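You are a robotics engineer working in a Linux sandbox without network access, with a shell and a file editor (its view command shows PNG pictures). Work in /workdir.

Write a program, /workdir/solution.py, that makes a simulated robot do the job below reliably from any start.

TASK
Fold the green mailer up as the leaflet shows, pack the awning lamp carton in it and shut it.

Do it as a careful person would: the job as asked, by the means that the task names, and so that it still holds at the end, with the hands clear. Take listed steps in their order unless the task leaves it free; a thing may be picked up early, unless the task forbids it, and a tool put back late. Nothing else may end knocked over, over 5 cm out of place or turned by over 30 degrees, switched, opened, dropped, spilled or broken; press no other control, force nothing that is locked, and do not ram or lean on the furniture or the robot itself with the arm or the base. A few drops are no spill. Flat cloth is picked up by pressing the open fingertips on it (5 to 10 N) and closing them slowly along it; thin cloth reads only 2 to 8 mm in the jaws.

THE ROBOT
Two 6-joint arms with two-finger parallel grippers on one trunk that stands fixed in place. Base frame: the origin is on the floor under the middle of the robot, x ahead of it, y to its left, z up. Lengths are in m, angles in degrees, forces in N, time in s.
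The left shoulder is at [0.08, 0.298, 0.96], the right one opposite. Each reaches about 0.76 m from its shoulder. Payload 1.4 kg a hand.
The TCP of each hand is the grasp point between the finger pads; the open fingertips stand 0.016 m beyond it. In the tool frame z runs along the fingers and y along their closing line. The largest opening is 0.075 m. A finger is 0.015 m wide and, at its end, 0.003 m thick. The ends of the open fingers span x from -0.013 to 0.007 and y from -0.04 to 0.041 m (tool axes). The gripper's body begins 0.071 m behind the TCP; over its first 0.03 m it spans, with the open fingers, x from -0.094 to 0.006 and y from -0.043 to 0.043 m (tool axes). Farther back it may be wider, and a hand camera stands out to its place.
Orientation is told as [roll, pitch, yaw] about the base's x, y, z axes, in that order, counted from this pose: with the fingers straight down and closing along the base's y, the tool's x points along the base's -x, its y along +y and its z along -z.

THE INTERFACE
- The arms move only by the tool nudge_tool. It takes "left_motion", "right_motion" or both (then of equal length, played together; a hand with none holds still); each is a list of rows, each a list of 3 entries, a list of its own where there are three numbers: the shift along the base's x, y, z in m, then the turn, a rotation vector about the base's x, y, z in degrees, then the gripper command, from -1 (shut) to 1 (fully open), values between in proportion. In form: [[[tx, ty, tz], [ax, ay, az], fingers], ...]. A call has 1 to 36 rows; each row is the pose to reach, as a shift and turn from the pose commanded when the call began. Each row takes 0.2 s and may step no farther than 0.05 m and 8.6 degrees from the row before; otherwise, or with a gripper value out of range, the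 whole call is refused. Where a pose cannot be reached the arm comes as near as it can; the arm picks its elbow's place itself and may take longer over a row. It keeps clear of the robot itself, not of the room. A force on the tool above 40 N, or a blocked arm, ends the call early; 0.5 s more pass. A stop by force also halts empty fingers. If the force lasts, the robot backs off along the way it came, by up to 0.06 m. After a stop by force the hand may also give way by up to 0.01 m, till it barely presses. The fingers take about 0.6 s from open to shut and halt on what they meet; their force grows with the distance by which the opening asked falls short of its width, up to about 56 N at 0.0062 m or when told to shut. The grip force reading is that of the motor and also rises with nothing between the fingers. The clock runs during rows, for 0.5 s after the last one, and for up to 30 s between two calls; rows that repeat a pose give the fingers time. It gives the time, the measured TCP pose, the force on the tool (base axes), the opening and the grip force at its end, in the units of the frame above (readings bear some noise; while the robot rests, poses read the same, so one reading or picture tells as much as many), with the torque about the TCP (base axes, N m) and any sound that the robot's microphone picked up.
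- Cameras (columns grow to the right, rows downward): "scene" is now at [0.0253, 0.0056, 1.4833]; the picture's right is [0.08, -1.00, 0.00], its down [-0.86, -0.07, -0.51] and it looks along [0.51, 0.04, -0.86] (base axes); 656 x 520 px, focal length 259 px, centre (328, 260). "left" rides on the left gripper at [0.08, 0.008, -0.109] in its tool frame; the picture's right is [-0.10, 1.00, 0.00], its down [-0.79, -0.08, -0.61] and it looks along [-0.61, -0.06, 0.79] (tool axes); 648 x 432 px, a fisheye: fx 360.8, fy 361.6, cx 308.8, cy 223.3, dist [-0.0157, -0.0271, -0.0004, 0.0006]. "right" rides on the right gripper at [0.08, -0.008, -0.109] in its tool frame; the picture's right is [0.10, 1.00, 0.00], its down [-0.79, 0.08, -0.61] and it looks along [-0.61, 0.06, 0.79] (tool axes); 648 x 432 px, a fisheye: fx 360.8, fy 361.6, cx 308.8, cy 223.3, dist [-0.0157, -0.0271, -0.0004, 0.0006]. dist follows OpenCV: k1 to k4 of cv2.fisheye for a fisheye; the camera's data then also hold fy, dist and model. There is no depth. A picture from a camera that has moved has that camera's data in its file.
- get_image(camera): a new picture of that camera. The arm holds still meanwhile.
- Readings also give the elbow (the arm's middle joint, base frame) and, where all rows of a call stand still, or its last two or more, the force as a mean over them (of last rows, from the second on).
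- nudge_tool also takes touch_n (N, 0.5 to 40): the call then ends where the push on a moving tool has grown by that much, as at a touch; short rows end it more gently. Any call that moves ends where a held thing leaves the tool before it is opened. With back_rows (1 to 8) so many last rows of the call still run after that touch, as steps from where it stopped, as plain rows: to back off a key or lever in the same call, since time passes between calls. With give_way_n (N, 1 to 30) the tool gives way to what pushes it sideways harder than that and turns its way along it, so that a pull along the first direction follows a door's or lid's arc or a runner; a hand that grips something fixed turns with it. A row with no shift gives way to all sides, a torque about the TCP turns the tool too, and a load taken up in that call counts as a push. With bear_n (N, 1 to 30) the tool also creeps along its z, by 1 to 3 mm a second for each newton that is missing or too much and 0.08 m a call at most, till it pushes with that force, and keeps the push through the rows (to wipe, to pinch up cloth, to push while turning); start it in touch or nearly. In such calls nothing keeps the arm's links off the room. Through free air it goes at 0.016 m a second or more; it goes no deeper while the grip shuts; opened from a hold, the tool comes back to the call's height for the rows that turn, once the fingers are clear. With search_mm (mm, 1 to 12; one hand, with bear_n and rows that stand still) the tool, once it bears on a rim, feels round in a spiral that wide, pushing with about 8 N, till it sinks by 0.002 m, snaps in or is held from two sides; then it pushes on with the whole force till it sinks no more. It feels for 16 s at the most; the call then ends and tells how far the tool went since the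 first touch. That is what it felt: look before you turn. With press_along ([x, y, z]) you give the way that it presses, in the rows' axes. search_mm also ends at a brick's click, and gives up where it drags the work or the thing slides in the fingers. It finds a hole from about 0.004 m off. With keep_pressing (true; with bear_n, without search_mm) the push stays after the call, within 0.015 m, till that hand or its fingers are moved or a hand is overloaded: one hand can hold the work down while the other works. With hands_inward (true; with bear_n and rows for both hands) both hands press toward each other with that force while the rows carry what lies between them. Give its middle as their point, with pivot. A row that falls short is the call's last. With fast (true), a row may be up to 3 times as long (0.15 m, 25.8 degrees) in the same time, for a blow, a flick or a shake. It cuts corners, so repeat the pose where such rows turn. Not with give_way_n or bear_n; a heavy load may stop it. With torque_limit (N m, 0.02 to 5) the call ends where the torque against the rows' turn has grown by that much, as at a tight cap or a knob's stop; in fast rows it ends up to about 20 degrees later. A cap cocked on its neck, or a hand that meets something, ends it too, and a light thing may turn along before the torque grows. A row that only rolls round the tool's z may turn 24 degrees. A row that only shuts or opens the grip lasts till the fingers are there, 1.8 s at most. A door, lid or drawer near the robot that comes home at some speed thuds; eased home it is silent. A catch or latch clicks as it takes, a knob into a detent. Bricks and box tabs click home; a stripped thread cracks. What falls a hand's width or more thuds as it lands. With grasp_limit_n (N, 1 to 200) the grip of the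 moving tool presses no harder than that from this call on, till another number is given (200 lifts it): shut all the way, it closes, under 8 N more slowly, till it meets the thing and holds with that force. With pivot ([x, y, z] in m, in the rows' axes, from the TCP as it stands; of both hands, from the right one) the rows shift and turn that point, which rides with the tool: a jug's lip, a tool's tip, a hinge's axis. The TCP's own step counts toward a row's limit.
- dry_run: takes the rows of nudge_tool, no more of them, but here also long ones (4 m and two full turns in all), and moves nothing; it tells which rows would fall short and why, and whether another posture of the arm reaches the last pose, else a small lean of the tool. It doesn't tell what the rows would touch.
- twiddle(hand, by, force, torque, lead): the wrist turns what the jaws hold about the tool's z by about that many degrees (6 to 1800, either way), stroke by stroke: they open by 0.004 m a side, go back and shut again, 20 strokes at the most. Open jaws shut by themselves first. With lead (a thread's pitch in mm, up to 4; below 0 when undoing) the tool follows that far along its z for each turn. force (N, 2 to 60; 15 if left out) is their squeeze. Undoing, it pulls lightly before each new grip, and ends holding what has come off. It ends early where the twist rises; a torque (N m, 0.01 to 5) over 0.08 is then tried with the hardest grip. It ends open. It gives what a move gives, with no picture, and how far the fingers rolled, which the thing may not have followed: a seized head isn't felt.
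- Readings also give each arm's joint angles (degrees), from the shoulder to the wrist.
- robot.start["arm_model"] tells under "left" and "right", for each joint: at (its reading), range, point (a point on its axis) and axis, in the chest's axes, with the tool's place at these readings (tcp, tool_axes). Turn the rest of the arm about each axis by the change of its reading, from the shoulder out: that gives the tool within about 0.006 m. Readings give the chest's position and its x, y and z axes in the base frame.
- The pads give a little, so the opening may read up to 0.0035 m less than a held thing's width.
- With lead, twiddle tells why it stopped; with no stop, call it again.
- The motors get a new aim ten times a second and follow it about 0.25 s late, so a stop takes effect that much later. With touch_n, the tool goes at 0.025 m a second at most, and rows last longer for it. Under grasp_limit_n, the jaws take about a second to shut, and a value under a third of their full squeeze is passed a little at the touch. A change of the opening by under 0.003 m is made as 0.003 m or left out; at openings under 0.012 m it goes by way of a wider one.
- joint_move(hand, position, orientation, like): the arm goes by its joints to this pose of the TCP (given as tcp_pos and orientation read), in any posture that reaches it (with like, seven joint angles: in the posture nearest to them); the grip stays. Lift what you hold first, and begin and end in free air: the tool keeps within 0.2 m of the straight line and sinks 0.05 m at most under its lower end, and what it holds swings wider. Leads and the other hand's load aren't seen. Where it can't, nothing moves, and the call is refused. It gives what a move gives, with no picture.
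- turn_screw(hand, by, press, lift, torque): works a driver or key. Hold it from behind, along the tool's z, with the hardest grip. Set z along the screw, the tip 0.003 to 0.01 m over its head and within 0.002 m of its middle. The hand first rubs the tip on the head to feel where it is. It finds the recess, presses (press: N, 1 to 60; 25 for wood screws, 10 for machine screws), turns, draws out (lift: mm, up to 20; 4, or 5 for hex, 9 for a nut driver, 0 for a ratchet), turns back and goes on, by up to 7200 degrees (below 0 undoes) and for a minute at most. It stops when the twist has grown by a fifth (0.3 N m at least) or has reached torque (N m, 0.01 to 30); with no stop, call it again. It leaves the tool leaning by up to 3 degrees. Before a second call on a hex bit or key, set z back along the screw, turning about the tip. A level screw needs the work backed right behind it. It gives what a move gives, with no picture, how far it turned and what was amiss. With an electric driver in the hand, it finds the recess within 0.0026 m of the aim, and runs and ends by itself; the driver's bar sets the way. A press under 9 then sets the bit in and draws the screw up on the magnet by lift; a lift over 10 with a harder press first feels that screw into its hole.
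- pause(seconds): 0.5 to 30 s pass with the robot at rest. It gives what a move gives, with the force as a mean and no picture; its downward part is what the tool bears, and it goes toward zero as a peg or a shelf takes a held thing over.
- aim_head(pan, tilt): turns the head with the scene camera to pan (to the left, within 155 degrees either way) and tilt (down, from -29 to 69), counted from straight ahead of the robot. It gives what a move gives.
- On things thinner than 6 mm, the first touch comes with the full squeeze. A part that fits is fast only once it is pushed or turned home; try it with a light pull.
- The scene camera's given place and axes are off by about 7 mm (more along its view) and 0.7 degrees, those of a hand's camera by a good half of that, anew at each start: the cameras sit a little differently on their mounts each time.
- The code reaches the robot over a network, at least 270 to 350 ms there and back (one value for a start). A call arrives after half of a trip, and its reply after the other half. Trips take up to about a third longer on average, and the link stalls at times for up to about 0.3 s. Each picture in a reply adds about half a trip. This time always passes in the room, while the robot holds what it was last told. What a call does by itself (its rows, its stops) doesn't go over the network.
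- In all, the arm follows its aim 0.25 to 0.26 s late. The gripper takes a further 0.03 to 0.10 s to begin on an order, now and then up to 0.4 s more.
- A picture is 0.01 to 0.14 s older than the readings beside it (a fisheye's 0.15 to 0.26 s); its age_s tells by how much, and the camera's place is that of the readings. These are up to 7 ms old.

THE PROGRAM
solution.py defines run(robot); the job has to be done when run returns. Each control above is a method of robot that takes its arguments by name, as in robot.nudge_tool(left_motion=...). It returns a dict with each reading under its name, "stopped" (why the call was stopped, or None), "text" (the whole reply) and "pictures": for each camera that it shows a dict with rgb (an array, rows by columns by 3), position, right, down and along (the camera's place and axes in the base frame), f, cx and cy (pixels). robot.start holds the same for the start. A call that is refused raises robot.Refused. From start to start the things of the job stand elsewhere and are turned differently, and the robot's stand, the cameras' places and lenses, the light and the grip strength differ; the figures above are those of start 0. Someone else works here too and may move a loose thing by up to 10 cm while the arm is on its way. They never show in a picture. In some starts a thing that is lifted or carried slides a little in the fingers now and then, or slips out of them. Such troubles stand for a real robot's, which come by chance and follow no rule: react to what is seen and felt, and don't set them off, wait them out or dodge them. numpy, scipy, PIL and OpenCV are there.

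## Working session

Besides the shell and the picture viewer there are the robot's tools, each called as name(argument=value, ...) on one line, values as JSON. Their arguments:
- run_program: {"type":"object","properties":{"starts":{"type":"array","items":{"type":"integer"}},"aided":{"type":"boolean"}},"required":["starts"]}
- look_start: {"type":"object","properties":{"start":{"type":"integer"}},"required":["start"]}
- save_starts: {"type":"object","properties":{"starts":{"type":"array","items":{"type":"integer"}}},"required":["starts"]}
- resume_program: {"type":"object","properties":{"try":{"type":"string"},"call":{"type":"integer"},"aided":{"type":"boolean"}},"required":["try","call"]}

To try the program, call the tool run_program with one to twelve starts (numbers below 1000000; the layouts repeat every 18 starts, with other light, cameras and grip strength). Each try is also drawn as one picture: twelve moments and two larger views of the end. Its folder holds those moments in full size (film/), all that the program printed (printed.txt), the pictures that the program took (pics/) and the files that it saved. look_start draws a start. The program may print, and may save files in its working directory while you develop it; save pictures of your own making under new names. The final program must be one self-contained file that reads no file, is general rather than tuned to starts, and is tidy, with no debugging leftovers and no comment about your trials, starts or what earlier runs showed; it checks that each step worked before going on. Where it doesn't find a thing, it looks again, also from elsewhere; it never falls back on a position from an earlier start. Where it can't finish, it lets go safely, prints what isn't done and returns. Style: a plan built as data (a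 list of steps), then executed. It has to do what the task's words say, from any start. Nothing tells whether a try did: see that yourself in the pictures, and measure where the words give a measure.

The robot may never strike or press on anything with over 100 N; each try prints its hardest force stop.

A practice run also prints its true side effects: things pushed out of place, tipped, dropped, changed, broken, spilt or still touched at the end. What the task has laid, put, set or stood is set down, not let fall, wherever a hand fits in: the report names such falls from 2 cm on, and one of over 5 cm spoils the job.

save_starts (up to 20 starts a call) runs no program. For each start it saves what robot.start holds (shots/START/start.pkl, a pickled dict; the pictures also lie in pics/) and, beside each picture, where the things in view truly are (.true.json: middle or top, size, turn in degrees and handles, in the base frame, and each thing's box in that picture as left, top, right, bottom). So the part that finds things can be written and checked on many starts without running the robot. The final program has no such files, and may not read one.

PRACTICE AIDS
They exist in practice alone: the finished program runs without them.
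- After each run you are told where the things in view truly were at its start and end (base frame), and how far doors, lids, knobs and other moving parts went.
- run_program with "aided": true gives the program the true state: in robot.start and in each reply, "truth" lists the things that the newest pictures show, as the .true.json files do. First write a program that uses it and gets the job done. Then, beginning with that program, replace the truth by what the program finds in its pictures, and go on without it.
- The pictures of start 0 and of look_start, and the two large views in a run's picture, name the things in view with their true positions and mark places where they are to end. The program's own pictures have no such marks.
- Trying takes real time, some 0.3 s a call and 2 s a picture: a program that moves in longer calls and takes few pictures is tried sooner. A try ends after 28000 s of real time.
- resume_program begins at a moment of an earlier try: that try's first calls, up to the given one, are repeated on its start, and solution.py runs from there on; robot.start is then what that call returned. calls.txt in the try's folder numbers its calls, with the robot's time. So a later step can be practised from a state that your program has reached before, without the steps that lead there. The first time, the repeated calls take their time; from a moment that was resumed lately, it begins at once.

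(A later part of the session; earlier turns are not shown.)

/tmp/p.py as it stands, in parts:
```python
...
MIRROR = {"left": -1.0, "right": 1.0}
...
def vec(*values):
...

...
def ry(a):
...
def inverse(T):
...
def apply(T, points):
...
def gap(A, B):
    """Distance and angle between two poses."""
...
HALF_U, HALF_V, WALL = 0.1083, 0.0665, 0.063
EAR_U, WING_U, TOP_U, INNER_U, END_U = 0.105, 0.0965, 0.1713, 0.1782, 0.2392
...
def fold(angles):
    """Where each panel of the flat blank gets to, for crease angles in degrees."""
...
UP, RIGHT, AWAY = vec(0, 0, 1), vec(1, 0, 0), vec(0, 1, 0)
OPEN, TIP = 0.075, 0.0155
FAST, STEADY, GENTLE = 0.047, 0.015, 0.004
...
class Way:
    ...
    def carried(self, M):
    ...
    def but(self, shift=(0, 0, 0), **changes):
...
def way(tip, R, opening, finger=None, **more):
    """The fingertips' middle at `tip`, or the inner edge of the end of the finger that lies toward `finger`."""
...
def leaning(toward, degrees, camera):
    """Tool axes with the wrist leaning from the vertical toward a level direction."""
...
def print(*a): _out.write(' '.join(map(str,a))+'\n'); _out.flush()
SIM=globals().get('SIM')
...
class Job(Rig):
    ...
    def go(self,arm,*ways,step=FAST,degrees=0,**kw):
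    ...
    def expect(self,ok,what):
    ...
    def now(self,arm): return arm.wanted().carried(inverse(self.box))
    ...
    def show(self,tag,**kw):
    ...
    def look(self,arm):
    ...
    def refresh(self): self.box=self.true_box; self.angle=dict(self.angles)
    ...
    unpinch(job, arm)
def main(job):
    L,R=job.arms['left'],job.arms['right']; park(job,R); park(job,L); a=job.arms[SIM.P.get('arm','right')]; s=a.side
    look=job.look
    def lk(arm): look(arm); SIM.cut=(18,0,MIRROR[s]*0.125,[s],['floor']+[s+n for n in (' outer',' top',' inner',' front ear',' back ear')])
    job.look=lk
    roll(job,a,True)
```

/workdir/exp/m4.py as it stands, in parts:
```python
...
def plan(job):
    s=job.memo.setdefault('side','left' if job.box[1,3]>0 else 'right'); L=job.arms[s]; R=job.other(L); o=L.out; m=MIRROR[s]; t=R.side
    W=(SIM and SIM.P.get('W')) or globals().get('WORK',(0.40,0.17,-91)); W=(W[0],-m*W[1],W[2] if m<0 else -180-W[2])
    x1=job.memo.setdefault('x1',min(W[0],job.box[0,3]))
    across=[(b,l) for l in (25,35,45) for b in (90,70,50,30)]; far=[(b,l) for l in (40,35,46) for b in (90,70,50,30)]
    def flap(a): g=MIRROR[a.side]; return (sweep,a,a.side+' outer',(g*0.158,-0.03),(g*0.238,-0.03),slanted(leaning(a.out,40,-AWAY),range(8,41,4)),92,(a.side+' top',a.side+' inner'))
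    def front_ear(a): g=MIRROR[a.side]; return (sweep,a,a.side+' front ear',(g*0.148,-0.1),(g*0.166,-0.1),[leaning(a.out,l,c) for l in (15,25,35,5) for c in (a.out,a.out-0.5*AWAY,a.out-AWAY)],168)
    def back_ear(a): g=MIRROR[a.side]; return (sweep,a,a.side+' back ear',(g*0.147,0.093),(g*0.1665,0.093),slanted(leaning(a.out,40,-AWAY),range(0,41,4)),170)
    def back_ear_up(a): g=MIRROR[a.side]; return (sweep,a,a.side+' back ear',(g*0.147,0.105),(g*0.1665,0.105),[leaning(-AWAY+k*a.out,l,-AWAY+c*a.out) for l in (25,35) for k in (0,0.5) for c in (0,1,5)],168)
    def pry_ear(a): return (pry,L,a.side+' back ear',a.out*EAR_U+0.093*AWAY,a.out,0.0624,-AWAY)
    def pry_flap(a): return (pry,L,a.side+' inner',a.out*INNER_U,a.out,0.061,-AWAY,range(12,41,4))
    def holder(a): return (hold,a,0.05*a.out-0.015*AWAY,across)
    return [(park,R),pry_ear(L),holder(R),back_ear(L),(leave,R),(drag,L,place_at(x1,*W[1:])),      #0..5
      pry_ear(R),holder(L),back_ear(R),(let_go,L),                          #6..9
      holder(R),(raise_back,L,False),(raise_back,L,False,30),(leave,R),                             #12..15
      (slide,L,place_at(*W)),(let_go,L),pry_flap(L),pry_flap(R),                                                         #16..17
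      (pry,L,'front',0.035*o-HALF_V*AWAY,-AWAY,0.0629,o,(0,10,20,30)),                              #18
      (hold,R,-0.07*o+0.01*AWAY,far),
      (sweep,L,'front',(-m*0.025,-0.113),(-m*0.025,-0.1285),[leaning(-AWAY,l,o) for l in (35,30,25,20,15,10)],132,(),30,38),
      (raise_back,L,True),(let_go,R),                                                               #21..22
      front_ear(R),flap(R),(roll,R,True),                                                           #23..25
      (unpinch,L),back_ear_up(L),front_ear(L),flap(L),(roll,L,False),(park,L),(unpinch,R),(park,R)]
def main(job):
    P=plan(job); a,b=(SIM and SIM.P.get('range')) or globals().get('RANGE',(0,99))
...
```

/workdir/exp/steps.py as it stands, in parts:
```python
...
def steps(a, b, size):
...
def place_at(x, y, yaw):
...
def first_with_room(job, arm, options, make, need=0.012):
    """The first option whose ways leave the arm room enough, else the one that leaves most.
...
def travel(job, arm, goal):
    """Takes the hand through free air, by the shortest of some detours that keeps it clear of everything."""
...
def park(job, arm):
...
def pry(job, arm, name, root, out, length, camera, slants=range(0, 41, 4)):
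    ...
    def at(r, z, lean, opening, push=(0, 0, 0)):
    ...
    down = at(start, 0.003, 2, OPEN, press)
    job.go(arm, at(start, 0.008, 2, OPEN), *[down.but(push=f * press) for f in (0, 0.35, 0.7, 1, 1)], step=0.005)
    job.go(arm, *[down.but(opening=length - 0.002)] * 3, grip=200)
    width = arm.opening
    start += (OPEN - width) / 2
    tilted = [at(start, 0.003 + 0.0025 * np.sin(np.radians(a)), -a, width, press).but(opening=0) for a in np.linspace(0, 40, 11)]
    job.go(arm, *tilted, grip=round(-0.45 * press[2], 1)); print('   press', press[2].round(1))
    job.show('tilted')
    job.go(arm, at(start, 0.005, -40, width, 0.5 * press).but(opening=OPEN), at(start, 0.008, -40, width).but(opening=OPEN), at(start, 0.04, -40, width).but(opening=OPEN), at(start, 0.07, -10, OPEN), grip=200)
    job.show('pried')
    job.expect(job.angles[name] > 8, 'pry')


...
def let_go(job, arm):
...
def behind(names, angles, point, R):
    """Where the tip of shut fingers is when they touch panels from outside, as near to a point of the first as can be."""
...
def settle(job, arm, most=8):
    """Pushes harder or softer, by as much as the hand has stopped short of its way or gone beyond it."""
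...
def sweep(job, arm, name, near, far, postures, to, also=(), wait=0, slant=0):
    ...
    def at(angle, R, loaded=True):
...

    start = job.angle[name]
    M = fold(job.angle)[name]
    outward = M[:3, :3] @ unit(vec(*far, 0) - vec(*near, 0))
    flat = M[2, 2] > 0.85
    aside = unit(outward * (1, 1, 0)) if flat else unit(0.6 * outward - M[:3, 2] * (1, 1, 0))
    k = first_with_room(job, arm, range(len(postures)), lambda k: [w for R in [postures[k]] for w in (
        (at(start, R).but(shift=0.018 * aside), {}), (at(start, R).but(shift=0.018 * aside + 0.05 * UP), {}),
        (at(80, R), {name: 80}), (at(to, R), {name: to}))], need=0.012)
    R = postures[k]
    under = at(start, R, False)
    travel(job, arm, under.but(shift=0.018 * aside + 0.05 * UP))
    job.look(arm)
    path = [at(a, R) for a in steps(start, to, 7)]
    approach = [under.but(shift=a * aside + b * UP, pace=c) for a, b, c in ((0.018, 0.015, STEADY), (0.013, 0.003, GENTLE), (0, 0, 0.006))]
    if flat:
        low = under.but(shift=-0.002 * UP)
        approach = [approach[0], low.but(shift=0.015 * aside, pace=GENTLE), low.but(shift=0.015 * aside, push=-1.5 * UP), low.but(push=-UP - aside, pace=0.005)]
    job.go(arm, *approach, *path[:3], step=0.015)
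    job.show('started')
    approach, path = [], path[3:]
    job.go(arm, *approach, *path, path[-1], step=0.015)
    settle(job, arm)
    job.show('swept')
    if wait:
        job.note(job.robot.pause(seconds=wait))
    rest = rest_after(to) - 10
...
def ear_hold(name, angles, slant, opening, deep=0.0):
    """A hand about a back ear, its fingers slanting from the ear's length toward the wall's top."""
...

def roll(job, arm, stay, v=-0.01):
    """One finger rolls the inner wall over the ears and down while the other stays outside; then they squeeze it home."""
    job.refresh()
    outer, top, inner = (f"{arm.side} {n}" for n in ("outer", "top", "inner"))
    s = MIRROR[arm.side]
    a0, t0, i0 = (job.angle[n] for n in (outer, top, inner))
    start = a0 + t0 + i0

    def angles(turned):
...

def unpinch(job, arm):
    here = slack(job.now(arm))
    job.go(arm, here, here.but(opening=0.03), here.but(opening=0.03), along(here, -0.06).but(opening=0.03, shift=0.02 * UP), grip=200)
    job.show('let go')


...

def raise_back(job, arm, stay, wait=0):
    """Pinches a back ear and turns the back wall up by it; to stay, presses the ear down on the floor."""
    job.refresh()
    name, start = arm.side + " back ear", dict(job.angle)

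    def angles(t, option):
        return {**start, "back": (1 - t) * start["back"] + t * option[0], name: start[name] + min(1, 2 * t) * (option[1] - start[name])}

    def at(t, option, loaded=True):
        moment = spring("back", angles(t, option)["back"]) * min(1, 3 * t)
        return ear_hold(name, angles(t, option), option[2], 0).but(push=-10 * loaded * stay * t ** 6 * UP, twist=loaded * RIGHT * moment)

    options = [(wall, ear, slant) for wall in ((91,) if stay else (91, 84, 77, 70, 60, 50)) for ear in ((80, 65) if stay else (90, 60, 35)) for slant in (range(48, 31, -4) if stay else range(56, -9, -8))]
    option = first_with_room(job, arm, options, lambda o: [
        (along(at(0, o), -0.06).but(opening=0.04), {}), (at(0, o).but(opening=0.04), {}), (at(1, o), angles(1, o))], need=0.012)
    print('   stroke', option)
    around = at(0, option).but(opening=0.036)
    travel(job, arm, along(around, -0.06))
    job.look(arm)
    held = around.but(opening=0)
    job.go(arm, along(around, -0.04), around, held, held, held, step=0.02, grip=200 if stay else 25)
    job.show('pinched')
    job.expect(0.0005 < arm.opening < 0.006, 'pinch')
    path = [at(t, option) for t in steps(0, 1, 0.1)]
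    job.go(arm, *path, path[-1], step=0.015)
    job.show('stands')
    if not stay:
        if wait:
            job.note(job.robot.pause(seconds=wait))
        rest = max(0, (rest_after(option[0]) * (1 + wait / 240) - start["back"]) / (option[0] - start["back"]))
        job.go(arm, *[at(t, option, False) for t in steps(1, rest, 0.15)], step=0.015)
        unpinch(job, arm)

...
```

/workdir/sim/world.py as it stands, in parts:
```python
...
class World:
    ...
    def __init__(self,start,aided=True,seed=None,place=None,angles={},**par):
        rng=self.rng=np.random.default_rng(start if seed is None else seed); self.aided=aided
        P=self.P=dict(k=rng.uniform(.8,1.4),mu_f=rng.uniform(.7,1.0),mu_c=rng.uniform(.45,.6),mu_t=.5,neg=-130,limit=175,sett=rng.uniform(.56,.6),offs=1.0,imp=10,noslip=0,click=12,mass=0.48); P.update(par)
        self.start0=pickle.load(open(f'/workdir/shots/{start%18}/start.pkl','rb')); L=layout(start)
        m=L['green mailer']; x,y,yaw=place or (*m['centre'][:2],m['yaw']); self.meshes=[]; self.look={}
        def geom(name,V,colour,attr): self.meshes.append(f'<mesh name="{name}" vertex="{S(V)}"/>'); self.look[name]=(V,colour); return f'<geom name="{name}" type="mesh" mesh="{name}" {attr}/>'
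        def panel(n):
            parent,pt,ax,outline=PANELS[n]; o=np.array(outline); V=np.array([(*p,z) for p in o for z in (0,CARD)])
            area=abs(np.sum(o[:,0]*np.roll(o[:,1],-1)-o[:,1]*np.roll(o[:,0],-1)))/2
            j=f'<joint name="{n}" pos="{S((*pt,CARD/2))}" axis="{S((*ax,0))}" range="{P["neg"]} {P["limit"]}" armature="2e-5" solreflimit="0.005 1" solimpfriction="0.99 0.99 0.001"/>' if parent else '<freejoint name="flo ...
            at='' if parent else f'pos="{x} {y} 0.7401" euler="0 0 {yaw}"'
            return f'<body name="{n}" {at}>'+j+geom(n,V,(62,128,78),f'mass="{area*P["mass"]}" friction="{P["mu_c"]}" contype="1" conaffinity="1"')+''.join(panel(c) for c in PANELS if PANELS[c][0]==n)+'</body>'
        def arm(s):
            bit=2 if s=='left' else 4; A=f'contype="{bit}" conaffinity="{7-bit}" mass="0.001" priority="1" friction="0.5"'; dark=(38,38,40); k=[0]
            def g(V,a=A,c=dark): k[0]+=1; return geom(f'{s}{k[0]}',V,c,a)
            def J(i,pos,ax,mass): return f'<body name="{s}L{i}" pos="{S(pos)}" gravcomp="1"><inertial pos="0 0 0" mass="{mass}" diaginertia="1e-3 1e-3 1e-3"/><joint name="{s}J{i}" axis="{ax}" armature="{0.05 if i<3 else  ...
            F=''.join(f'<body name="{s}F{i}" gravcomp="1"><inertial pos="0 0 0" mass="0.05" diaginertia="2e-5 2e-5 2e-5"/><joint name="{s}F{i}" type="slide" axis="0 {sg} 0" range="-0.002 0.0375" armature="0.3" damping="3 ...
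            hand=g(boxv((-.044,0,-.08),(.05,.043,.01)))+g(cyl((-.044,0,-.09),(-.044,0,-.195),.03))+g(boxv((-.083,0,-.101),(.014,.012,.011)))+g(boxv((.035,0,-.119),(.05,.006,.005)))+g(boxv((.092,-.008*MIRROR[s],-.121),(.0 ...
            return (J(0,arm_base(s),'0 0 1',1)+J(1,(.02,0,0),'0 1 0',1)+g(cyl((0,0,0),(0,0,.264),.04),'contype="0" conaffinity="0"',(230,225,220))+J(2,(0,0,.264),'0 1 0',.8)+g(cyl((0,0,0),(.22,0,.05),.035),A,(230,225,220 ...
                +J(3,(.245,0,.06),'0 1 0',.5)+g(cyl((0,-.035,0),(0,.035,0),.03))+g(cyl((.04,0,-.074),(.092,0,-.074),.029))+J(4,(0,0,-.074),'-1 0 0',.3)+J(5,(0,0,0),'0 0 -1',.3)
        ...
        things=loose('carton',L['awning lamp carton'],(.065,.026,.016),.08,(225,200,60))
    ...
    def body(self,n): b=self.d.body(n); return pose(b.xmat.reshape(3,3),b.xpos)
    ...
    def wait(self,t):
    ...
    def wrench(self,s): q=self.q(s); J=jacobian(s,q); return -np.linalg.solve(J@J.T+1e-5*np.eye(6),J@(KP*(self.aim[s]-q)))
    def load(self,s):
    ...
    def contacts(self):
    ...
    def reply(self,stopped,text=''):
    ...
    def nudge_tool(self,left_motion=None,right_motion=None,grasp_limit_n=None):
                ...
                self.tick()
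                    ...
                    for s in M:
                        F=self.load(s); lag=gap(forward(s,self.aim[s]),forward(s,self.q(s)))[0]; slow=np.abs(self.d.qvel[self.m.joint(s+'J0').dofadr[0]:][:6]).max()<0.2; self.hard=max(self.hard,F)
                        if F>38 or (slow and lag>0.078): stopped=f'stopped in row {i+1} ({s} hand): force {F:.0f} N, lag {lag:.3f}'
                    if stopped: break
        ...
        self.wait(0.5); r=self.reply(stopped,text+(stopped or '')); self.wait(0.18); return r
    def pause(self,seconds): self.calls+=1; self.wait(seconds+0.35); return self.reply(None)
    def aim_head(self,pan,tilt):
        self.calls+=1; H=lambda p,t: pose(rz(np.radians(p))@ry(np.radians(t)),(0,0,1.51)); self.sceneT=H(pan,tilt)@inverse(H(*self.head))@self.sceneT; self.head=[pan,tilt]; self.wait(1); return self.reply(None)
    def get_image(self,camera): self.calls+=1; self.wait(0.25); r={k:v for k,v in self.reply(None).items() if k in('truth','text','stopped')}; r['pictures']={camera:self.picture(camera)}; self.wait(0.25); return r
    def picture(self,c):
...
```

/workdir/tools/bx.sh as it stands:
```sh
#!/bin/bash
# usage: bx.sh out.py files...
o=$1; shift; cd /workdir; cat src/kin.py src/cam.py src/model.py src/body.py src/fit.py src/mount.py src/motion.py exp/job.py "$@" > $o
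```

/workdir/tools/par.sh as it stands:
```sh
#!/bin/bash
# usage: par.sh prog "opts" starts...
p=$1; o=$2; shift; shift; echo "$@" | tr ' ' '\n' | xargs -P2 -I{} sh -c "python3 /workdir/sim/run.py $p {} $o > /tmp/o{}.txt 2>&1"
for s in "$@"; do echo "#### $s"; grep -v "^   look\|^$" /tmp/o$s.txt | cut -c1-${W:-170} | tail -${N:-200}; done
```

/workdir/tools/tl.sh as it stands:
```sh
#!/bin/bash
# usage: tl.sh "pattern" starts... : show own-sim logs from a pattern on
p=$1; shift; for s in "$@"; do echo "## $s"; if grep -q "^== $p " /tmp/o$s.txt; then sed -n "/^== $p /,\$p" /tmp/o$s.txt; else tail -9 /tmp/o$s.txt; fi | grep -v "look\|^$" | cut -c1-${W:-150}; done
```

```bash
cd /workdir && python3 - <<'E'
s=open('exp/steps.py').read()
a=s.index("        return ear_hold(name, angles(t, option), option[2], 0)"); b=s.index("    options = [(wall, ear, slant)")
s=s[:a]+'''        press = -loaded * stay * min(1, 4 * t) * (3 + 3 * t ** 4) * UP
        return ear_hold(name, angles(t, option), option[2], 0).but(push=press, twist=loaded * RIGHT * moment + np.cross(-0.06 * arm.out, press))

'''+s[b:]
s=s.replace("for wall in ((91,) if stay","for wall in ((90,) if stay").replace("((80, 65) if stay","((80, 70) if stay")
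open('exp/steps.py','w').write(s)
s=open('exp/m4.py').read()
a=s.index("    return [(park,R)"); b=s.index("def main")
s=s[:a]+"""    return [(park,R),pry_ear(L),holder(R),back_ear(L),(leave,R),(drag,L,place_at(x1,*W[1:])),      #0..5
      pry_ear(R),holder(L),back_ear(R),(let_go,L),                                                  #6..9
      holder(R),(raise_back,L,False),(raise_back,L,False,30),(leave,R),                             #10..13
      (slide,L,place_at(*W)),(let_go,L),pry_flap(L),pry_flap(R),                                    #14..17
      (pry,L,'front',0.035*o-HALF_V*AWAY,-AWAY,0.0629,o,(0,10,20,30)),                              #18
      (hold,R,-0.07*o+0.014*AWAY,far),
      (sweep,L,'front',(-m*0.025,-0.113),(-m*0.025,-0.1285),[leaning(-AWAY,l,o) for l in (35,30,25,20,15,10)],150,(),30,38),
      front_ear(L),(let_go,R),(hold,L,0.02*o-0.005*AWAY,across),front_ear(R),flap(R),(let_go,L),     #21..26
      (raise_back,L,True),(roll,R,True),                                                            #27..28
      (unpinch,L),back_ear_up(L),flap(L),(roll,L,False),(park,L),(unpinch,R),(park,R)]
"""+s[b:]
s=s.replace("(g*0.158,-0.03),(g*0.238,-0.03)","(g*0.158,-0.005),(g*0.238,-0.005)")
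open('exp/m4.py','w').write(s)
s=open('exp/steps.py').read()
s=s.replace("at(start, 0.07, -10, OPEN), grip=200)","at(start, 0.07, -10, OPEN).but(shift=0.05 * arm.out), grip=200)")
open('exp/steps.py','w').write(s)
s=open('sim/world.py').read()
s=s.replace("imp=10,noslip=0","imp=10,noslip=3")
s=s.replace("""    def pause(self,seconds): self.calls+=1; self.wait(seconds+0.35); return self.reply(None)""","""    def pause(self,seconds):
        self.calls+=1; self.wait(min(seconds,3)+0.35); self.d.time+=max(0,seconds-3); th=self.d.qpos[self.qa]
        if seconds>3: c=(self.P['sett']+0.075*min(1,seconds/30))*(th-np.radians(15)); self.set=np.where((th>0.3)&(self.set>0),np.maximum(self.set,c),self.set)
        return self.reply(None)""")
s=s.replace("sett=rng.uniform(.56,.6)","sett=rng.uniform(.58,.6)")
open('sim/world.py','w').write(s)
E
tools/bx.sh /tmp/p.py exp/steps.py exp/m4.py && time tools/par.sh /tmp/p.py "film=0" 13 7 >/dev/null; tools/tl.sh 19 13; tools/tl.sh 20 7
```

```text
## 13
[24] dragged 55s @308,165,-90 l[-103,96,36]w2 
[26] let go 58s @311,163,-90 l[-103,95,113]w30 
== 6 pry left right back ear
   press -12.5
[33] tilted 71s @308,160,-90 l[129,93,24]w59 RBE=43
   TEXT 34 stopped in row 1 (left hand): force 45 N, lag 0.045
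[34] FAILED stopped 72s @307,163,-90 l[135,92,30]w75 RBE=15
sim 72 real 8 {'k': 1.32, 'mu_f': 0.96, 'mu_c': 0.57, 'sett': 0.59}
## 7
== 0 park right 
== 1 pry left left back ear
   TEXT 7 stopped in row 1 (left hand): force 41 N, lag 0.047
[7] FAILED stopped 11s @347,201,-88 l[-137,93,2]w61 
sim 12 real 1 {'k': 1.18, 'mu_f': 0.97, 'mu_c': 0.57, 'sett': 0.58}
real	0m9.054s
user	0m10.955s
sys	0m0.220s
```

```bash
cd /workdir && python3 - <<'E'
s=open('sim/world.py').read()
s=s.replace("self.hard=max(self.hard,F)\n","self.hard=max(self.hard,F); F=min(F,np.linalg.norm(self.wrench(s)[:3])+5)\n")
open('sim/world.py','w').write(s)
E
time tools/par.sh /tmp/p.py "film=0" 13 7 >/dev/null; tools/tl.sh 19 13; tools/tl.sh 20 7
```

```text
## 13
== 19 hold right 
   option 10 of 12 0.013
[95] holds 248s @402,175,-91 l[-86,-109,76]w75 r[70,14,7]w0 
== 20 sweep left front
   option 2 of 6 0.007
   TEXT 98 left hand out of reach, approached as far as the arm can: rows 12 (the arm would meet the other arm)
[98] FAILED stopped 255s @403,176,-91 l[25,-132,3]w0 r[70,14,8]w0 
sim 255 real 25 {'k': 1.32, 'mu_f': 0.96, 'mu_c': 0.57, 'sett': 0.59}
## 7
== 20 sweep left front
   option 3 of 6 0.014
[99] started 254s @401,174,-94 l[26,-120,15]w0 r[70,15,7]w0 front=28
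   settle 2.6 mm 5.7 + 2.9 N
[101] swept 259s @408,175,-95 l[27,-35,34]w0 r[69,12,7]w0 front=141 LFE=-6 RFE=-6
[103] left 292s @409,176,-95 l[21,-107,141]w0 r[69,12,7]w0 front=85 LFE=-2 RFE=-2
== 21 sweep left left front ear
[106] started 299s @409,176,-95 l[-150,-70,35]w0 r[69,12,7]w0 LFE=8
[107] swept 304s @409,175,-95 l[-71,-58,35]w0 r[69,12,7]w0 front=76 LFE=164 LT=0
[108] left 307s @409,175,-95 l[-140,-30,136]w0 r[68,12,7]w0 front=81 LFE=89
== 22 let_go right 
== 23 hold left 
[112] holds 316s @409,175,-95 l[-20,-5,6]w0 r[72,7,124]w0 
== 24 sweep right right front ear
   option 6 of 12 0.02
[115] started 322s @408,174,-95 l[-20,-5,6]w0 r[148,-68,36]w0 front=87 RFE=9
[116] swept 328s @407,175,-95 l[-20,-5,6]w0 r[70,-59,34]w0 front=75 RFE=163
[117] left 330s @407,175,-95 l[-19,-5,6]w0 r[145,-28,134]w0 front=82 RFE=89
== 25 sweep right right outer
[120] started 340s @407,174,-95 l[-19,-5,6]w0 r[202,-4,12]w0 RT=15 RI=34
   settle 38.4 mm 2.3 + 8.0 N
[122] swept 345s @403,179,-98 l[-18,-3,6]w0 r[83,1,81]w0 front=84 back=33 RBE=105 RO=85 RT=61 RI=20
[123] left 348s @404,178,-98 l[-18,-3,6]w0 r[198,-1,104]w0 back=40 RBE=53 RO=31 RT=58
== 26 let_go left 
== 27 raise_back left 
   option 6 of 10 0.013
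   stroke (90, 70, 44)
[127] pinched 359s @407,178,-97 l[-105,63,45]w2 r[198,-6,104]w0 
[128] stands 362s @394,192,-104 l[-113,33,28]w2 r[207,34,104]w0 back=90 LFE=87 LBE=77 RO=2
== 28 roll right 
   option 3 of 8 0.009
   travel spare 0.0 [np.float64(0.033), np.float64(-0.006)]
   TEXT 129 right hand out of reach, approached as far as the arm can: rows 12 (right: the arm would meet the robot's body)
[129] FAILED stopped 365s @400,185,-99 l[-116,34,27]w2 r[233,-26,44]w75 LBE=72
sim 366 real 36 {'k': 1.18, 'mu_f': 0.97, 'mu_c': 0.57, 'sett': 0.58}
real	0m36.275s
user	1m1.581s
sys	0m0.205s
```

```bash
cd /workdir && python3 - <<'E'
s=open('exp/steps.py').read()
a=s.index("def roll(job"); b=s.index("def unpinch")
s=s[:a]+'''# The course of a roll: all three creases together, the outer wall, the hand's lean, its push inward and down.
ROLL = np.array([(15, 0, 45, 0, -0.4), (60, 30, 50, 0.7, -0.5), (104, 60, 55, 1.2, 0), (153, 90, 50, 1.2, 1), (180, 91, 32, 1.2, 1.5),
                 (205, 91, 18, 1.2, 1.8), (235, 91, 0, 0.8, 2), (270, 91, 0, 0, 2)])


def roll(job, arm, stay, v=-0.012):
    """One finger lifts the side flap and rolls its inner wall over the ears and down, while the other moves
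    behind the outer wall; then they squeeze it home."""
    job.refresh()
    names = outer, top, inner = [f"{arm.side} {n}" for n in ("outer", "top", "inner")]
    s, first = MIRROR[arm.side], vec(*(job.angle[n] for n in names))
    start = first.sum()

    def course(turned):
        return [np.interp(turned, ROLL[:, 0], column) for column in ROLL.T[1:]]

    def angles(turned):
        rise, done = course(turned)[0], min(1, (turned - start) / 45)
        return dict(zip(names, (1 - done) * first * turned / start + done * vec(rise, (turned - rise) / 2, (turned - rise) / 2)))

    def at(turned, slant, loaded=True):
        _, lean, inward, down = course(turned)
        R, placed = leaning(arm.out, lean, -AWAY) @ ry(-np.radians(slant)), fold(angles(turned))
        for reach in np.linspace(0.044, 0.06, 9):
            tip = behind([inner], angles(turned), vec(s * (INNER_U + reach), v, 0), R)[0]
            if tip[2] >= 0.005:
                break
        across = R[:, 1] * np.sign(R[:, 1] @ arm.out)
        to_wall = -apply(inverse(placed[outer]), tip)[2] / min(-1e-3, placed[outer][:3, 2] @ across)
        opening = np.interp(turned, (60, 110, 145, 160), (0, OPEN, OPEN, min(OPEN, to_wall)))
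        return way(np.maximum(tip, (-1, -1, 0.004)), R, opening, -arm.out, push=-loaded * (inward * arm.out + down * UP))

    slant = first_with_room(job, arm, range(6, 35, 4), lambda g: [(at(start, g).but(shift=0.02 * arm.out), {})] + [
        (at(a, g), angles(a)) for a in (110, 160, 200, 235, 270)])
    under = at(start, slant, False)
    travel(job, arm, under.but(shift=0.018 * arm.out + 0.05 * UP))
    job.look(arm)
    job.go(arm, *slip_under(under, arm.out), *[at(a, slant) for a in steps(start, 60, 8)], step=0.015, grip=20)
    job.show('lifted')
    job.go(arm, *[at(a, slant) for a in steps(60, 180, 7)], step=0.015)
    settle(job, arm)
    job.show('over')
    job.go(arm, *[at(a, slant) for a in steps(180, 225, 6)], step=0.015)
    job.show('half')
    job.go(arm, *[at(a, slant) for a in steps(225, 270, 6)], *[at(270, slant).but(opening=0)] * 3, step=0.015)
    job.show('squeezed')
    job.expect(arm.opening < 0.015, 'roll')
    job.go(arm, *[at(270, slant).but(opening=0, push=-3 * UP)] * 2, grip=200)
    if not stay:
        unpinch(job, arm)


def slip_under(under, aside):
    """Ways by which shut fingers come down beside a raised edge and slide under it along the table."""
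    low = under.but(shift=-0.002 * UP)
    return [under.but(shift=0.018 * aside + 0.015 * UP, pace=STEADY), low.but(shift=0.015 * aside, pace=GENTLE),
            low.but(shift=0.015 * aside, push=-1.5 * UP), low.but(push=-UP - aside, pace=0.005)]


'''+s[b:]
a=s.index("    if flat:\n        low = under"); b=s.index("    job.go(arm, *approach, *path[:3]")
s=s[:a]+"    if flat:\n        approach = slip_under(under, aside)\n"+s[b:]
s=s.replace("(at(80, R), {name: 80}), (at(to, R), {name: to}))]","*[(at(a, R), {name: a}) for a in np.linspace(start, to, 5)])]")
# stand: keep the ear's angle, and draw the blank to its place first
s=s.replace("def raise_back(job, arm, stay, wait=0):","def raise_back(job, arm, stay, wait=0, goal=None):")
s=s.replace("((80, 70) if stay","((min(start[name], 88), 80, 72) if stay")
s=s.replace("""(at(1, o), angles(1, o))], need=0.012)""","""(at(1, o), angles(1, o))], need=0.008 if stay else 0.012)""")
s=s.replace("""    path = [at(t, option) for t in steps(0, 1, 0.1)]
""","""    if goal is not None and (gap(job.box, goal)[0] > 0.012 or gap(job.box, goal)[1] > 0.06):
        job.go(arm, job.now(arm).carried(inverse(job.box) @ goal), step=0.012)
        job.box = goal
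    path = [at(t, option) for t in steps(0, 1, 0.1)]
""")
s+='''

def stand_by(job, arm):
    """Lifts a hand and takes it aside, out of the other's way."""
    job.refresh()
    if arm.push.any():
        let_go(job, arm)
    travel(job, arm, way(0.24 * arm.out - 0.04 * AWAY + 0.15 * UP, leaning(arm.out - AWAY, 25, 0.3 * arm.out - AWAY), OPEN))
'''
open('exp/steps.py','w').write(s)
s=open('exp/m4.py').read()
a=s.index("    return [(park,R)"); b=s.index("def main")
s=s[:a]+"""    return [(park,R),pry_ear(L),holder(R),back_ear(L),(stand_by,R),(drag,L,place_at(x1,*W[1:])),      #0..5
      (park,R),pry_ear(R),holder(L),back_ear(R),(stand_by,L),                                       #6..10
      holder(R),(raise_back,L,False),(raise_back,L,False,30),(leave,R),                             #11..14
      (slide,L,place_at(*W)),(let_go,L),pry_flap(L),pry_flap(R),                                    #15..18
      (pry,L,'front',0.035*o-HALF_V*AWAY,-AWAY,0.0629,o,(0,10,20,30)),(stand_by,L),                 #19..20
      (hold,R,-0.07*o+0.014*AWAY,far),
      (sweep,L,'front',(-m*0.02,-0.113),(-m*0.02,-0.1285),[leaning(-AWAY,l,o) for l in (35,30,25,20,15,10)],150,(),30,38),
      front_ear(L),(stand_by,R),(hold,L,0.02*o-0.005*AWAY,across),front_ear(R),(let_go,L),          #23..27
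      (raise_back,L,True,0,place_at(W[0]+0.01,*W[1:])),(roll,R,True),                               #28..29
      (unpinch,L),back_ear_up(L),(roll,L,False),(park,L),(unpinch,R),(park,R)]
"""+s[b:]
s=s.replace("(stand_by,R),(drag,L,place_at(x1,*W[1:])),      #0..5\n      (park,R),","(let_go,R),(park,R),(drag,L,place_at(x1,*W[1:])),      #0..6\n      ")
open('exp/m4.py','w').write(s)
E
tools/bx.sh /tmp/p.py exp/steps.py exp/m4.py && time tools/par.sh /tmp/p.py "film=0" 13 7 >/dev/null; tools/tl.sh 21 13; tools/tl.sh 28 7
```

```text
## 13
== 21 hold right 
   option 2 of 12 0.019
[97] holds 253s @401,172,-91 l[-243,-41,149]w75 r[70,14,7]w0 
== 22 sweep left front
   option 1 of 6 0.004
[100] started 262s @402,173,-92 l[21,-119,14]w0 r[71,14,7]w0 front=25
   settle 6.5 mm 5.7 + 6.8 N
[102] swept 268s @407,171,-92 l[22,-38,34]w0 r[70,18,7]w0 front=138 LFE=-5 RFE=-5
[104] left 301s @409,171,-92 l[9,-113,136]w0 r[70,18,7]w0 RT=0
== 23 sweep left left front ear
   option 3 of 12 0.012
[107] started 308s @408,171,-91 l[-148,-45,27]w0 r[70,18,7]w0 LFE=-0 LT=1
   TEXT 108 stopped in row 19 (left hand): force 28 N, lag 0.079
[108] FAILED stopped 312s @409,164,-91 l[-147,-52,32]w0 r[65,19,8]w0 front=131 RI=17
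sim 312 real 28 {'k': 1.32, 'mu_f': 0.96, 'mu_c': 0.57, 'sett': 0.59}
## 7
== 28 raise_back left 
   stroke (90, 88, 48)
[124] pinched 354s @405,176,-93 tilt(1, 1) l[-107,64,46]w1 r[143,-35,134]w0 LFE=87
[125] stands 357s @398,184,-97 l[-104,34,30]w2 r[151,-18,134]w0 back=89 lid=-0 LI=18
== 29 roll right 
   option 3 of 8 0.014
[128] lifted 369s @414,173,-86 l[-111,35,29]w2 r[193,-21,76]w0 back=92 LBE=80 RFE=86 RO=24 RT=15 RI=30
   settle 11.9 mm 1.9 + 4.8 N
[130] over 375s @417,185,-85 l[-109,35,30]w2 r[79,-14,85]w60 front=86 RFE=106 RO=72 RT=73 RI=40
[131] half 378s @418,184,-85 l[-109,34,30]w2 r[79,-13,71]w43 RFE=88 RI=44
[132] squeezed 381s @418,174,-85 l[-107,32,30]w2 r[83,-13,36]w0 RO=87 RT=80 RI=69
== 30 unpinch left 
[134] let go 384s @437,145,-73 l[-143,10,94]w30 r[48,-46,22]w0 back=83 RBE=88 RO=83 RT=64 RI=58
== 31 sweep left left back ear
   option 10 of 12 0.003
[137] started 390s @438,139,-73 l[-110,31,47]w0 r[44,-46,22]w0 LBE=97 RO=80 RT=59 RI=53
[138] swept 393s @445,113,-81 tilt(2, 2) l[-104,51,46]w0 r[27,-47,16]w0 front=81 back=35 lid=-4 LBE=102 RO=41 RT=42 RI=35
[139] left 396s @445,112,-80 l[-168,-8,137]w0 r[26,-47,16]w0 back=41 LBE=85
== 32 roll left 
   option 0 of 8 0.007
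[142] lifted 405s @447,101,-80 tilt(4, 9) l[-206,-12,73]w0 r[15,-47,16]w0 LO=14 LT=8 LI=25
[143] over 409s @465,-1,-78 l[-201,-10,52]w60 r[-87,-44,15]w0 LFE=81 LO=21 LT=30 LI=38
[144] half 412s @461,-5,-79 l[-209,-13,30]w43 r[-88,-43,15]w0 LO=0 LT=41 LI=46
[145] squeezed 415s @461,-5,-79 tilt(1, 1) l[-228,-15,11]w0 r[-88,-43,14]w0 LT=24 LI=28
[147] let go 418s @456,-19,-82 tilt(8, 14) l[-236,-18,93]w30 r[-98,-40,14]w0 LFE=73 LO=12 LT=17 LI=20
== 33 park left 
== 34 unpinch right 
[149] let go 424s @436,-4,-94 r[-75,-58,100]w30 LFE=84
== 35 park right 
sim 428 real 39 {'k': 1.18, 'mu_f': 0.97, 'mu_c': 0.57, 'sett': 0.58}
real	0m40.224s
user	1m8.001s
sys	0m0.210s
```

```bash
cd /workdir && cat > /tmp/e.py <<'E'
def main(job):
    L,R=job.arms['left'],job.arms['right']; park(job,R); park(job,L); s='right'
    raise_back(job,L,True,0,place_at(.41,.17,-91))
    def tk(W):
        if round(W.d.time/0.02)%25==0:
            B=W.body('floor'); C=W.contacts()
            print('      ',round(W.d.time,1),(B[:3,3]*1e3).round(),np.degrees(np.arctan2(B[1,0],B[0,0])).round(),' '.join(f"{a.replace('right','R').replace('left','L')}|{b.replace('right','R').replace('left','L')}:{f:.1f}" for (a,b),f in sorted(C.items(),key=lambda x:-x[1]) if f>0.3 and not(a=='left back ear' and b[4:5].isdigit()) and a not in('carton','bit') and not (a[-1].isdigit() and b[-1].isdigit())))
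    if SIM.P.get('trace'): SIM.ontick=tk
    roll(job,R,True)
E
python3 - <<'E'
import json
S=json.load(open('/workdir/sim/states.json'))
S['s']={'back':48,'front':82,'left back ear':87,'right back ear':90,'left front ear':89,'right front ear':89,'right inner':14,'left inner':14}
json.dump(S,open('/workdir/sim/states.json','w'))
E
tools/bx.sh /tmp/p.py exp/steps.py /tmp/e.py; python3 sim/run.py /tmp/p.py 7 film=0 "st='s'" "place=[0.407,0.176,-93]" trace=1 | cut -c1-170 | uniq -f2
```

```text
   stroke (90, np.float64(87.0), 48)
[5] pinched 11s @409,176,-93 l[-106,62,46]w1 front=82 back=42 lid=-4 LFE=89 LBE=87 LI=13 RFE=89 RBE=90 RI=13
[6] stands 14s @406,179,-93 l[-107,33,30]w1 back=89 lid=0
   option 3 of 8 0.014
       15.0 [409. 177. 740.] -91.0 floor|table:1.5 R outer|table:1.2
       15.5 [413. 174. 740.] -89.0 floor|table:1.6 L outer|table:1.2
       16.0 [415. 174. 740.] -88.0 floor|table:3.0 R outer|table:1.8
       16.5 [416. 171. 740.] -87.0 
       17.0 [418. 169. 740.] -86.0 
       17.5 [417. 169. 740.] -86.0 L outer|table:3.2 floor|table:2.7
       18.0 [417. 169. 740.] -86.0 L outer|table:3.3 floor|table:2.7
       18.5 [416. 168. 740.] -87.0 floor|table:4.3 L outer|table:4.3
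       19.0 [416. 168. 740.] -87.0 L outer|table:3.9 floor|table:3.7
       19.5 [416. 168. 740.] -87.0 L outer|table:3.8 floor|table:3.5
       20.0 [416. 168. 740.] -87.0 L outer|table:3.7 floor|table:3.4
       20.5 [416. 168. 740.] -87.0 L outer|table:3.7 floor|table:3.3
       21.0 [416. 168. 740.] -87.0 L outer|table:3.6 floor|table:3.2
       21.5 [416. 168. 740.] -87.0 L outer|table:3.6 floor|table:3.1
       22.0 [416. 168. 740.] -87.0 L outer|table:3.5 floor|table:3.0
       22.5 [416. 168. 740.] -86.0 floor|table:2.5 R outer|table:1.6 R inner|R1:0.9
       23.0 [416. 171. 740.] -86.0 floor|table:2.8 L outer|table:0.8 R outer|table:0.7
       23.5 [416. 173. 740.] -86.0 floor|R back ear:3.6 L back ear|L outer:2.2 floor|table:1.9 L outer|table:1.0 R inner|R4:0.6
       24.0 [417. 173. 740.] -86.0 L outer|table:1.5 R inner|R4:0.8
[9] lifted 24s @417,173,-86 l[-110,33,28]w2 r[197,-14,76]w0 back=92 LBE=80 RO=25 RT=13 RI=26
       24.5 [415. 174. 740.] -87.0 L outer|table:1.5 R inner|R1:0.6 floor|R back ear:0.6 floor|table:0.5 L back ear|L outer:0.4
       25.0 [415. 174. 740.] -87.0 floor|table:9.9 L back ear|L outer:6.4 L outer|table:4.6 R inner|R1:1.2
       25.5 [416. 174. 740.] -86.0 L outer|table:1.7 floor|R back ear:1.4 R inner|R4:1.2 floor|table:0.8 L back ear|L outer:0.6
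       26.0 [416. 174. 740.] -86.0 floor|table:2.1 floor|R back ear:2.1 R inner|R4:1.4 L outer|table:1.0 L back ear|L outer:0.8
       26.5 [417. 175. 740.] -86.0 R top|R4:2.1 floor|table:1.7 floor|R back ear:1.4 L outer|table:0.7 L back ear|L outer:0.4
       27.0 [414. 176. 740.] -88.0 R outer|R4:3.6 floor|table:2.9
       27.5 [412. 180. 740.] -89.0 L back ear|L outer:7.4 floor|table:5.2 R outer|R4:1.3 R inner|R7:0.7
       28.0 [411. 181. 740.] -89.0 floor|table:1.8 R outer|R4:1.6 L outer|table:0.9 floor|R back ear:0.7 R inner|R7:0.6 L back ear|L outer:0.6
       28.5 [411. 180. 740.] -89.0 L back ear|L outer:7.2 floor|table:5.0 R outer|R4:0.8 R inner|R7:0.8 L top|table:0.6
[10] over 28s @411,180,-89 l[-108,34,29]w2 r[104,-10,50]w60 LBE=84 RO=60 RI=22
       29.0 [412. 180. 740.] -89.0 floor|table:7.4 floor|R back ear:6.4 L back ear|L outer:5.7 R outer|R4:1.9 R inner|R7:1.2
       29.5 [412. 180. 740.] -89.0 floor|table:3.0 L outer|table:2.2 R inner|R7:1.9 R outer|R4:1.4 floor|R back ear:1.3 L back ear|L outer:0.6 R top|R4:0.4 L top|table:0.
       30.0 [412. 180. 740.] -89.0 floor|table:5.7 floor|R back ear:2.1 R inner|R7:1.3 R outer|R4:1.2 L back ear|L outer:0.8 L outer|table:0.5 R top|R4:0.4
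       30.5 [412. 180. 740.] -88.0 floor|table:6.5 L back ear|L outer:4.9 floor|R back ear:3.8 R inner|R7:1.6 R outer|R4:1.4 R top|R4:0.8
       31.0 [412. 179. 740.] -88.0 floor|table:7.5 L back ear|L outer:5.7 floor|R back ear:5.5 R inner|R7:1.9 R outer|R4:1.5 R top|R4:1.0
[11] half 31s @412,179,-88 l[-109,34,29]w2 r[103,-9,39]w43 RO=74 RT=20 RI=29
       31.5 [412. 179. 740.] -88.0 R inner|R7:5.6 R inner|R3:5.1 R outer|R4:2.5 floor|table:2.3 R top|R4:2.0
       32.0 [413. 180. 740.] -88.0 R inner|R3:16.5 R inner|R7:8.0 floor|table:7.8 R top|R4:6.9 R outer|R4:5.1 L outer|table:3.1 R top|R5:2.1 R inner|R4:1.9 L top|table:0.
       32.5 [414. 181. 740.] -88.0 R inner|R3:10.0 R inner|R7:9.8 floor|table:9.3 R top|R4:5.7 L outer|table:2.3 R outer|R4:2.0 R inner|R4:1.9 R front ear|R1:1.3 R front 
       33.0 [414. 182. 740.] -88.0 R inner|R3:21.2 R inner|R7:17.9 floor|table:14.9 R top|R4:7.8 L back ear|L outer:7.0 R outer|R4:5.6 L outer|table:4.1 R front ear|R out
       33.5 [414. 182. 740.] -88.0 R inner|R7:24.0 floor|table:15.6 R inner|R3:15.3 R top|R4:8.1 R outer|R4:5.5 R front ear|R1:4.9 R front ear|R outer:4.2 R inner|R4:3.0 
       34.0 [415. 182. 740.] -87.0 R inner|R7:26.1 floor|table:16.1 R inner|R3:15.2 R top|R4:7.8 R outer|R4:5.5 R front ear|R1:5.0 R front ear|R outer:4.2 R inner|R4:3.0 
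[12] squeezed 34s @415,182,-87 l[-109,34,29]w2 r[122,-8,42]w25 RFE=85 RO=67 RT=24 RI=24
[12] FAILED roll 34s @415,182,-87 l[-109,34,29]w2 r[122,-8,42]w25 

sim 34 real 5 {'k': 1.18, 'mu_f': 0.97, 'mu_c': 0.57, 'sett': 0.58}
```

```bash
cd /workdir
cat > /tmp/e.py <<'E'
def main(job):
    L,R=job.arms['left'],job.arms['right']; park(job,R); park(job,L); a=job.arms[SIM.P.get('arm','right')]; s=a.side
    if SIM.P.get('stand'): raise_back(job,L,True,0,place_at(.41,.17,-91))
    look=job.look
    def lk(arm): look(arm); SIM.cut=(SIM.P.get('every',20),0,MIRROR[s]*0.15,[s],['floor']+[s+n for n in (' outer',' top',' inner',' front ear',' back ear')])
    job.look=lk
    roll(job,a,True)
E
tools/bx.sh /tmp/p.py exp/steps.py /tmp/e.py; python3 sim/run.py /tmp/p.py 7 film=0 "st='s'" "place=[0.41,0.17,-91]" weld=1 "pin={'front':88,'back':90}" | cut -c1-150
```

```text
   option 3 of 8 0.013
[5] lifted 15s @390,192,-90 tilt(2, 6) r[197,-10,71]w0 front=88 back=98 lid=-21 LFE=87 LBE=86 LI=13 RFE=91 RBE=86 RO=7 RT=31 RI=32
[6] over 20s @371,230,-87 tilt(3, 7) r[124,-4,58]w60 flap=-3 RO=-0 RT=77 RI=64
[7] half 22s @368,236,-86 tilt(3, 7) r[133,-1,45]w43 LO=3 RO=-4 RT=70
[8] squeezed 25s @372,236,-85 tilt(3, 5) r[139,0,37]w20 RO=-8 RT=65 RI=78
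[8] FAILED roll 25s @372,236,-85 tilt(3, 5) r[139,0,37]w20 

sim 25 real 3 {'k': 1.18, 'mu_f': 0.97, 'mu_c': 0.57, 'sett': 0.58}
```

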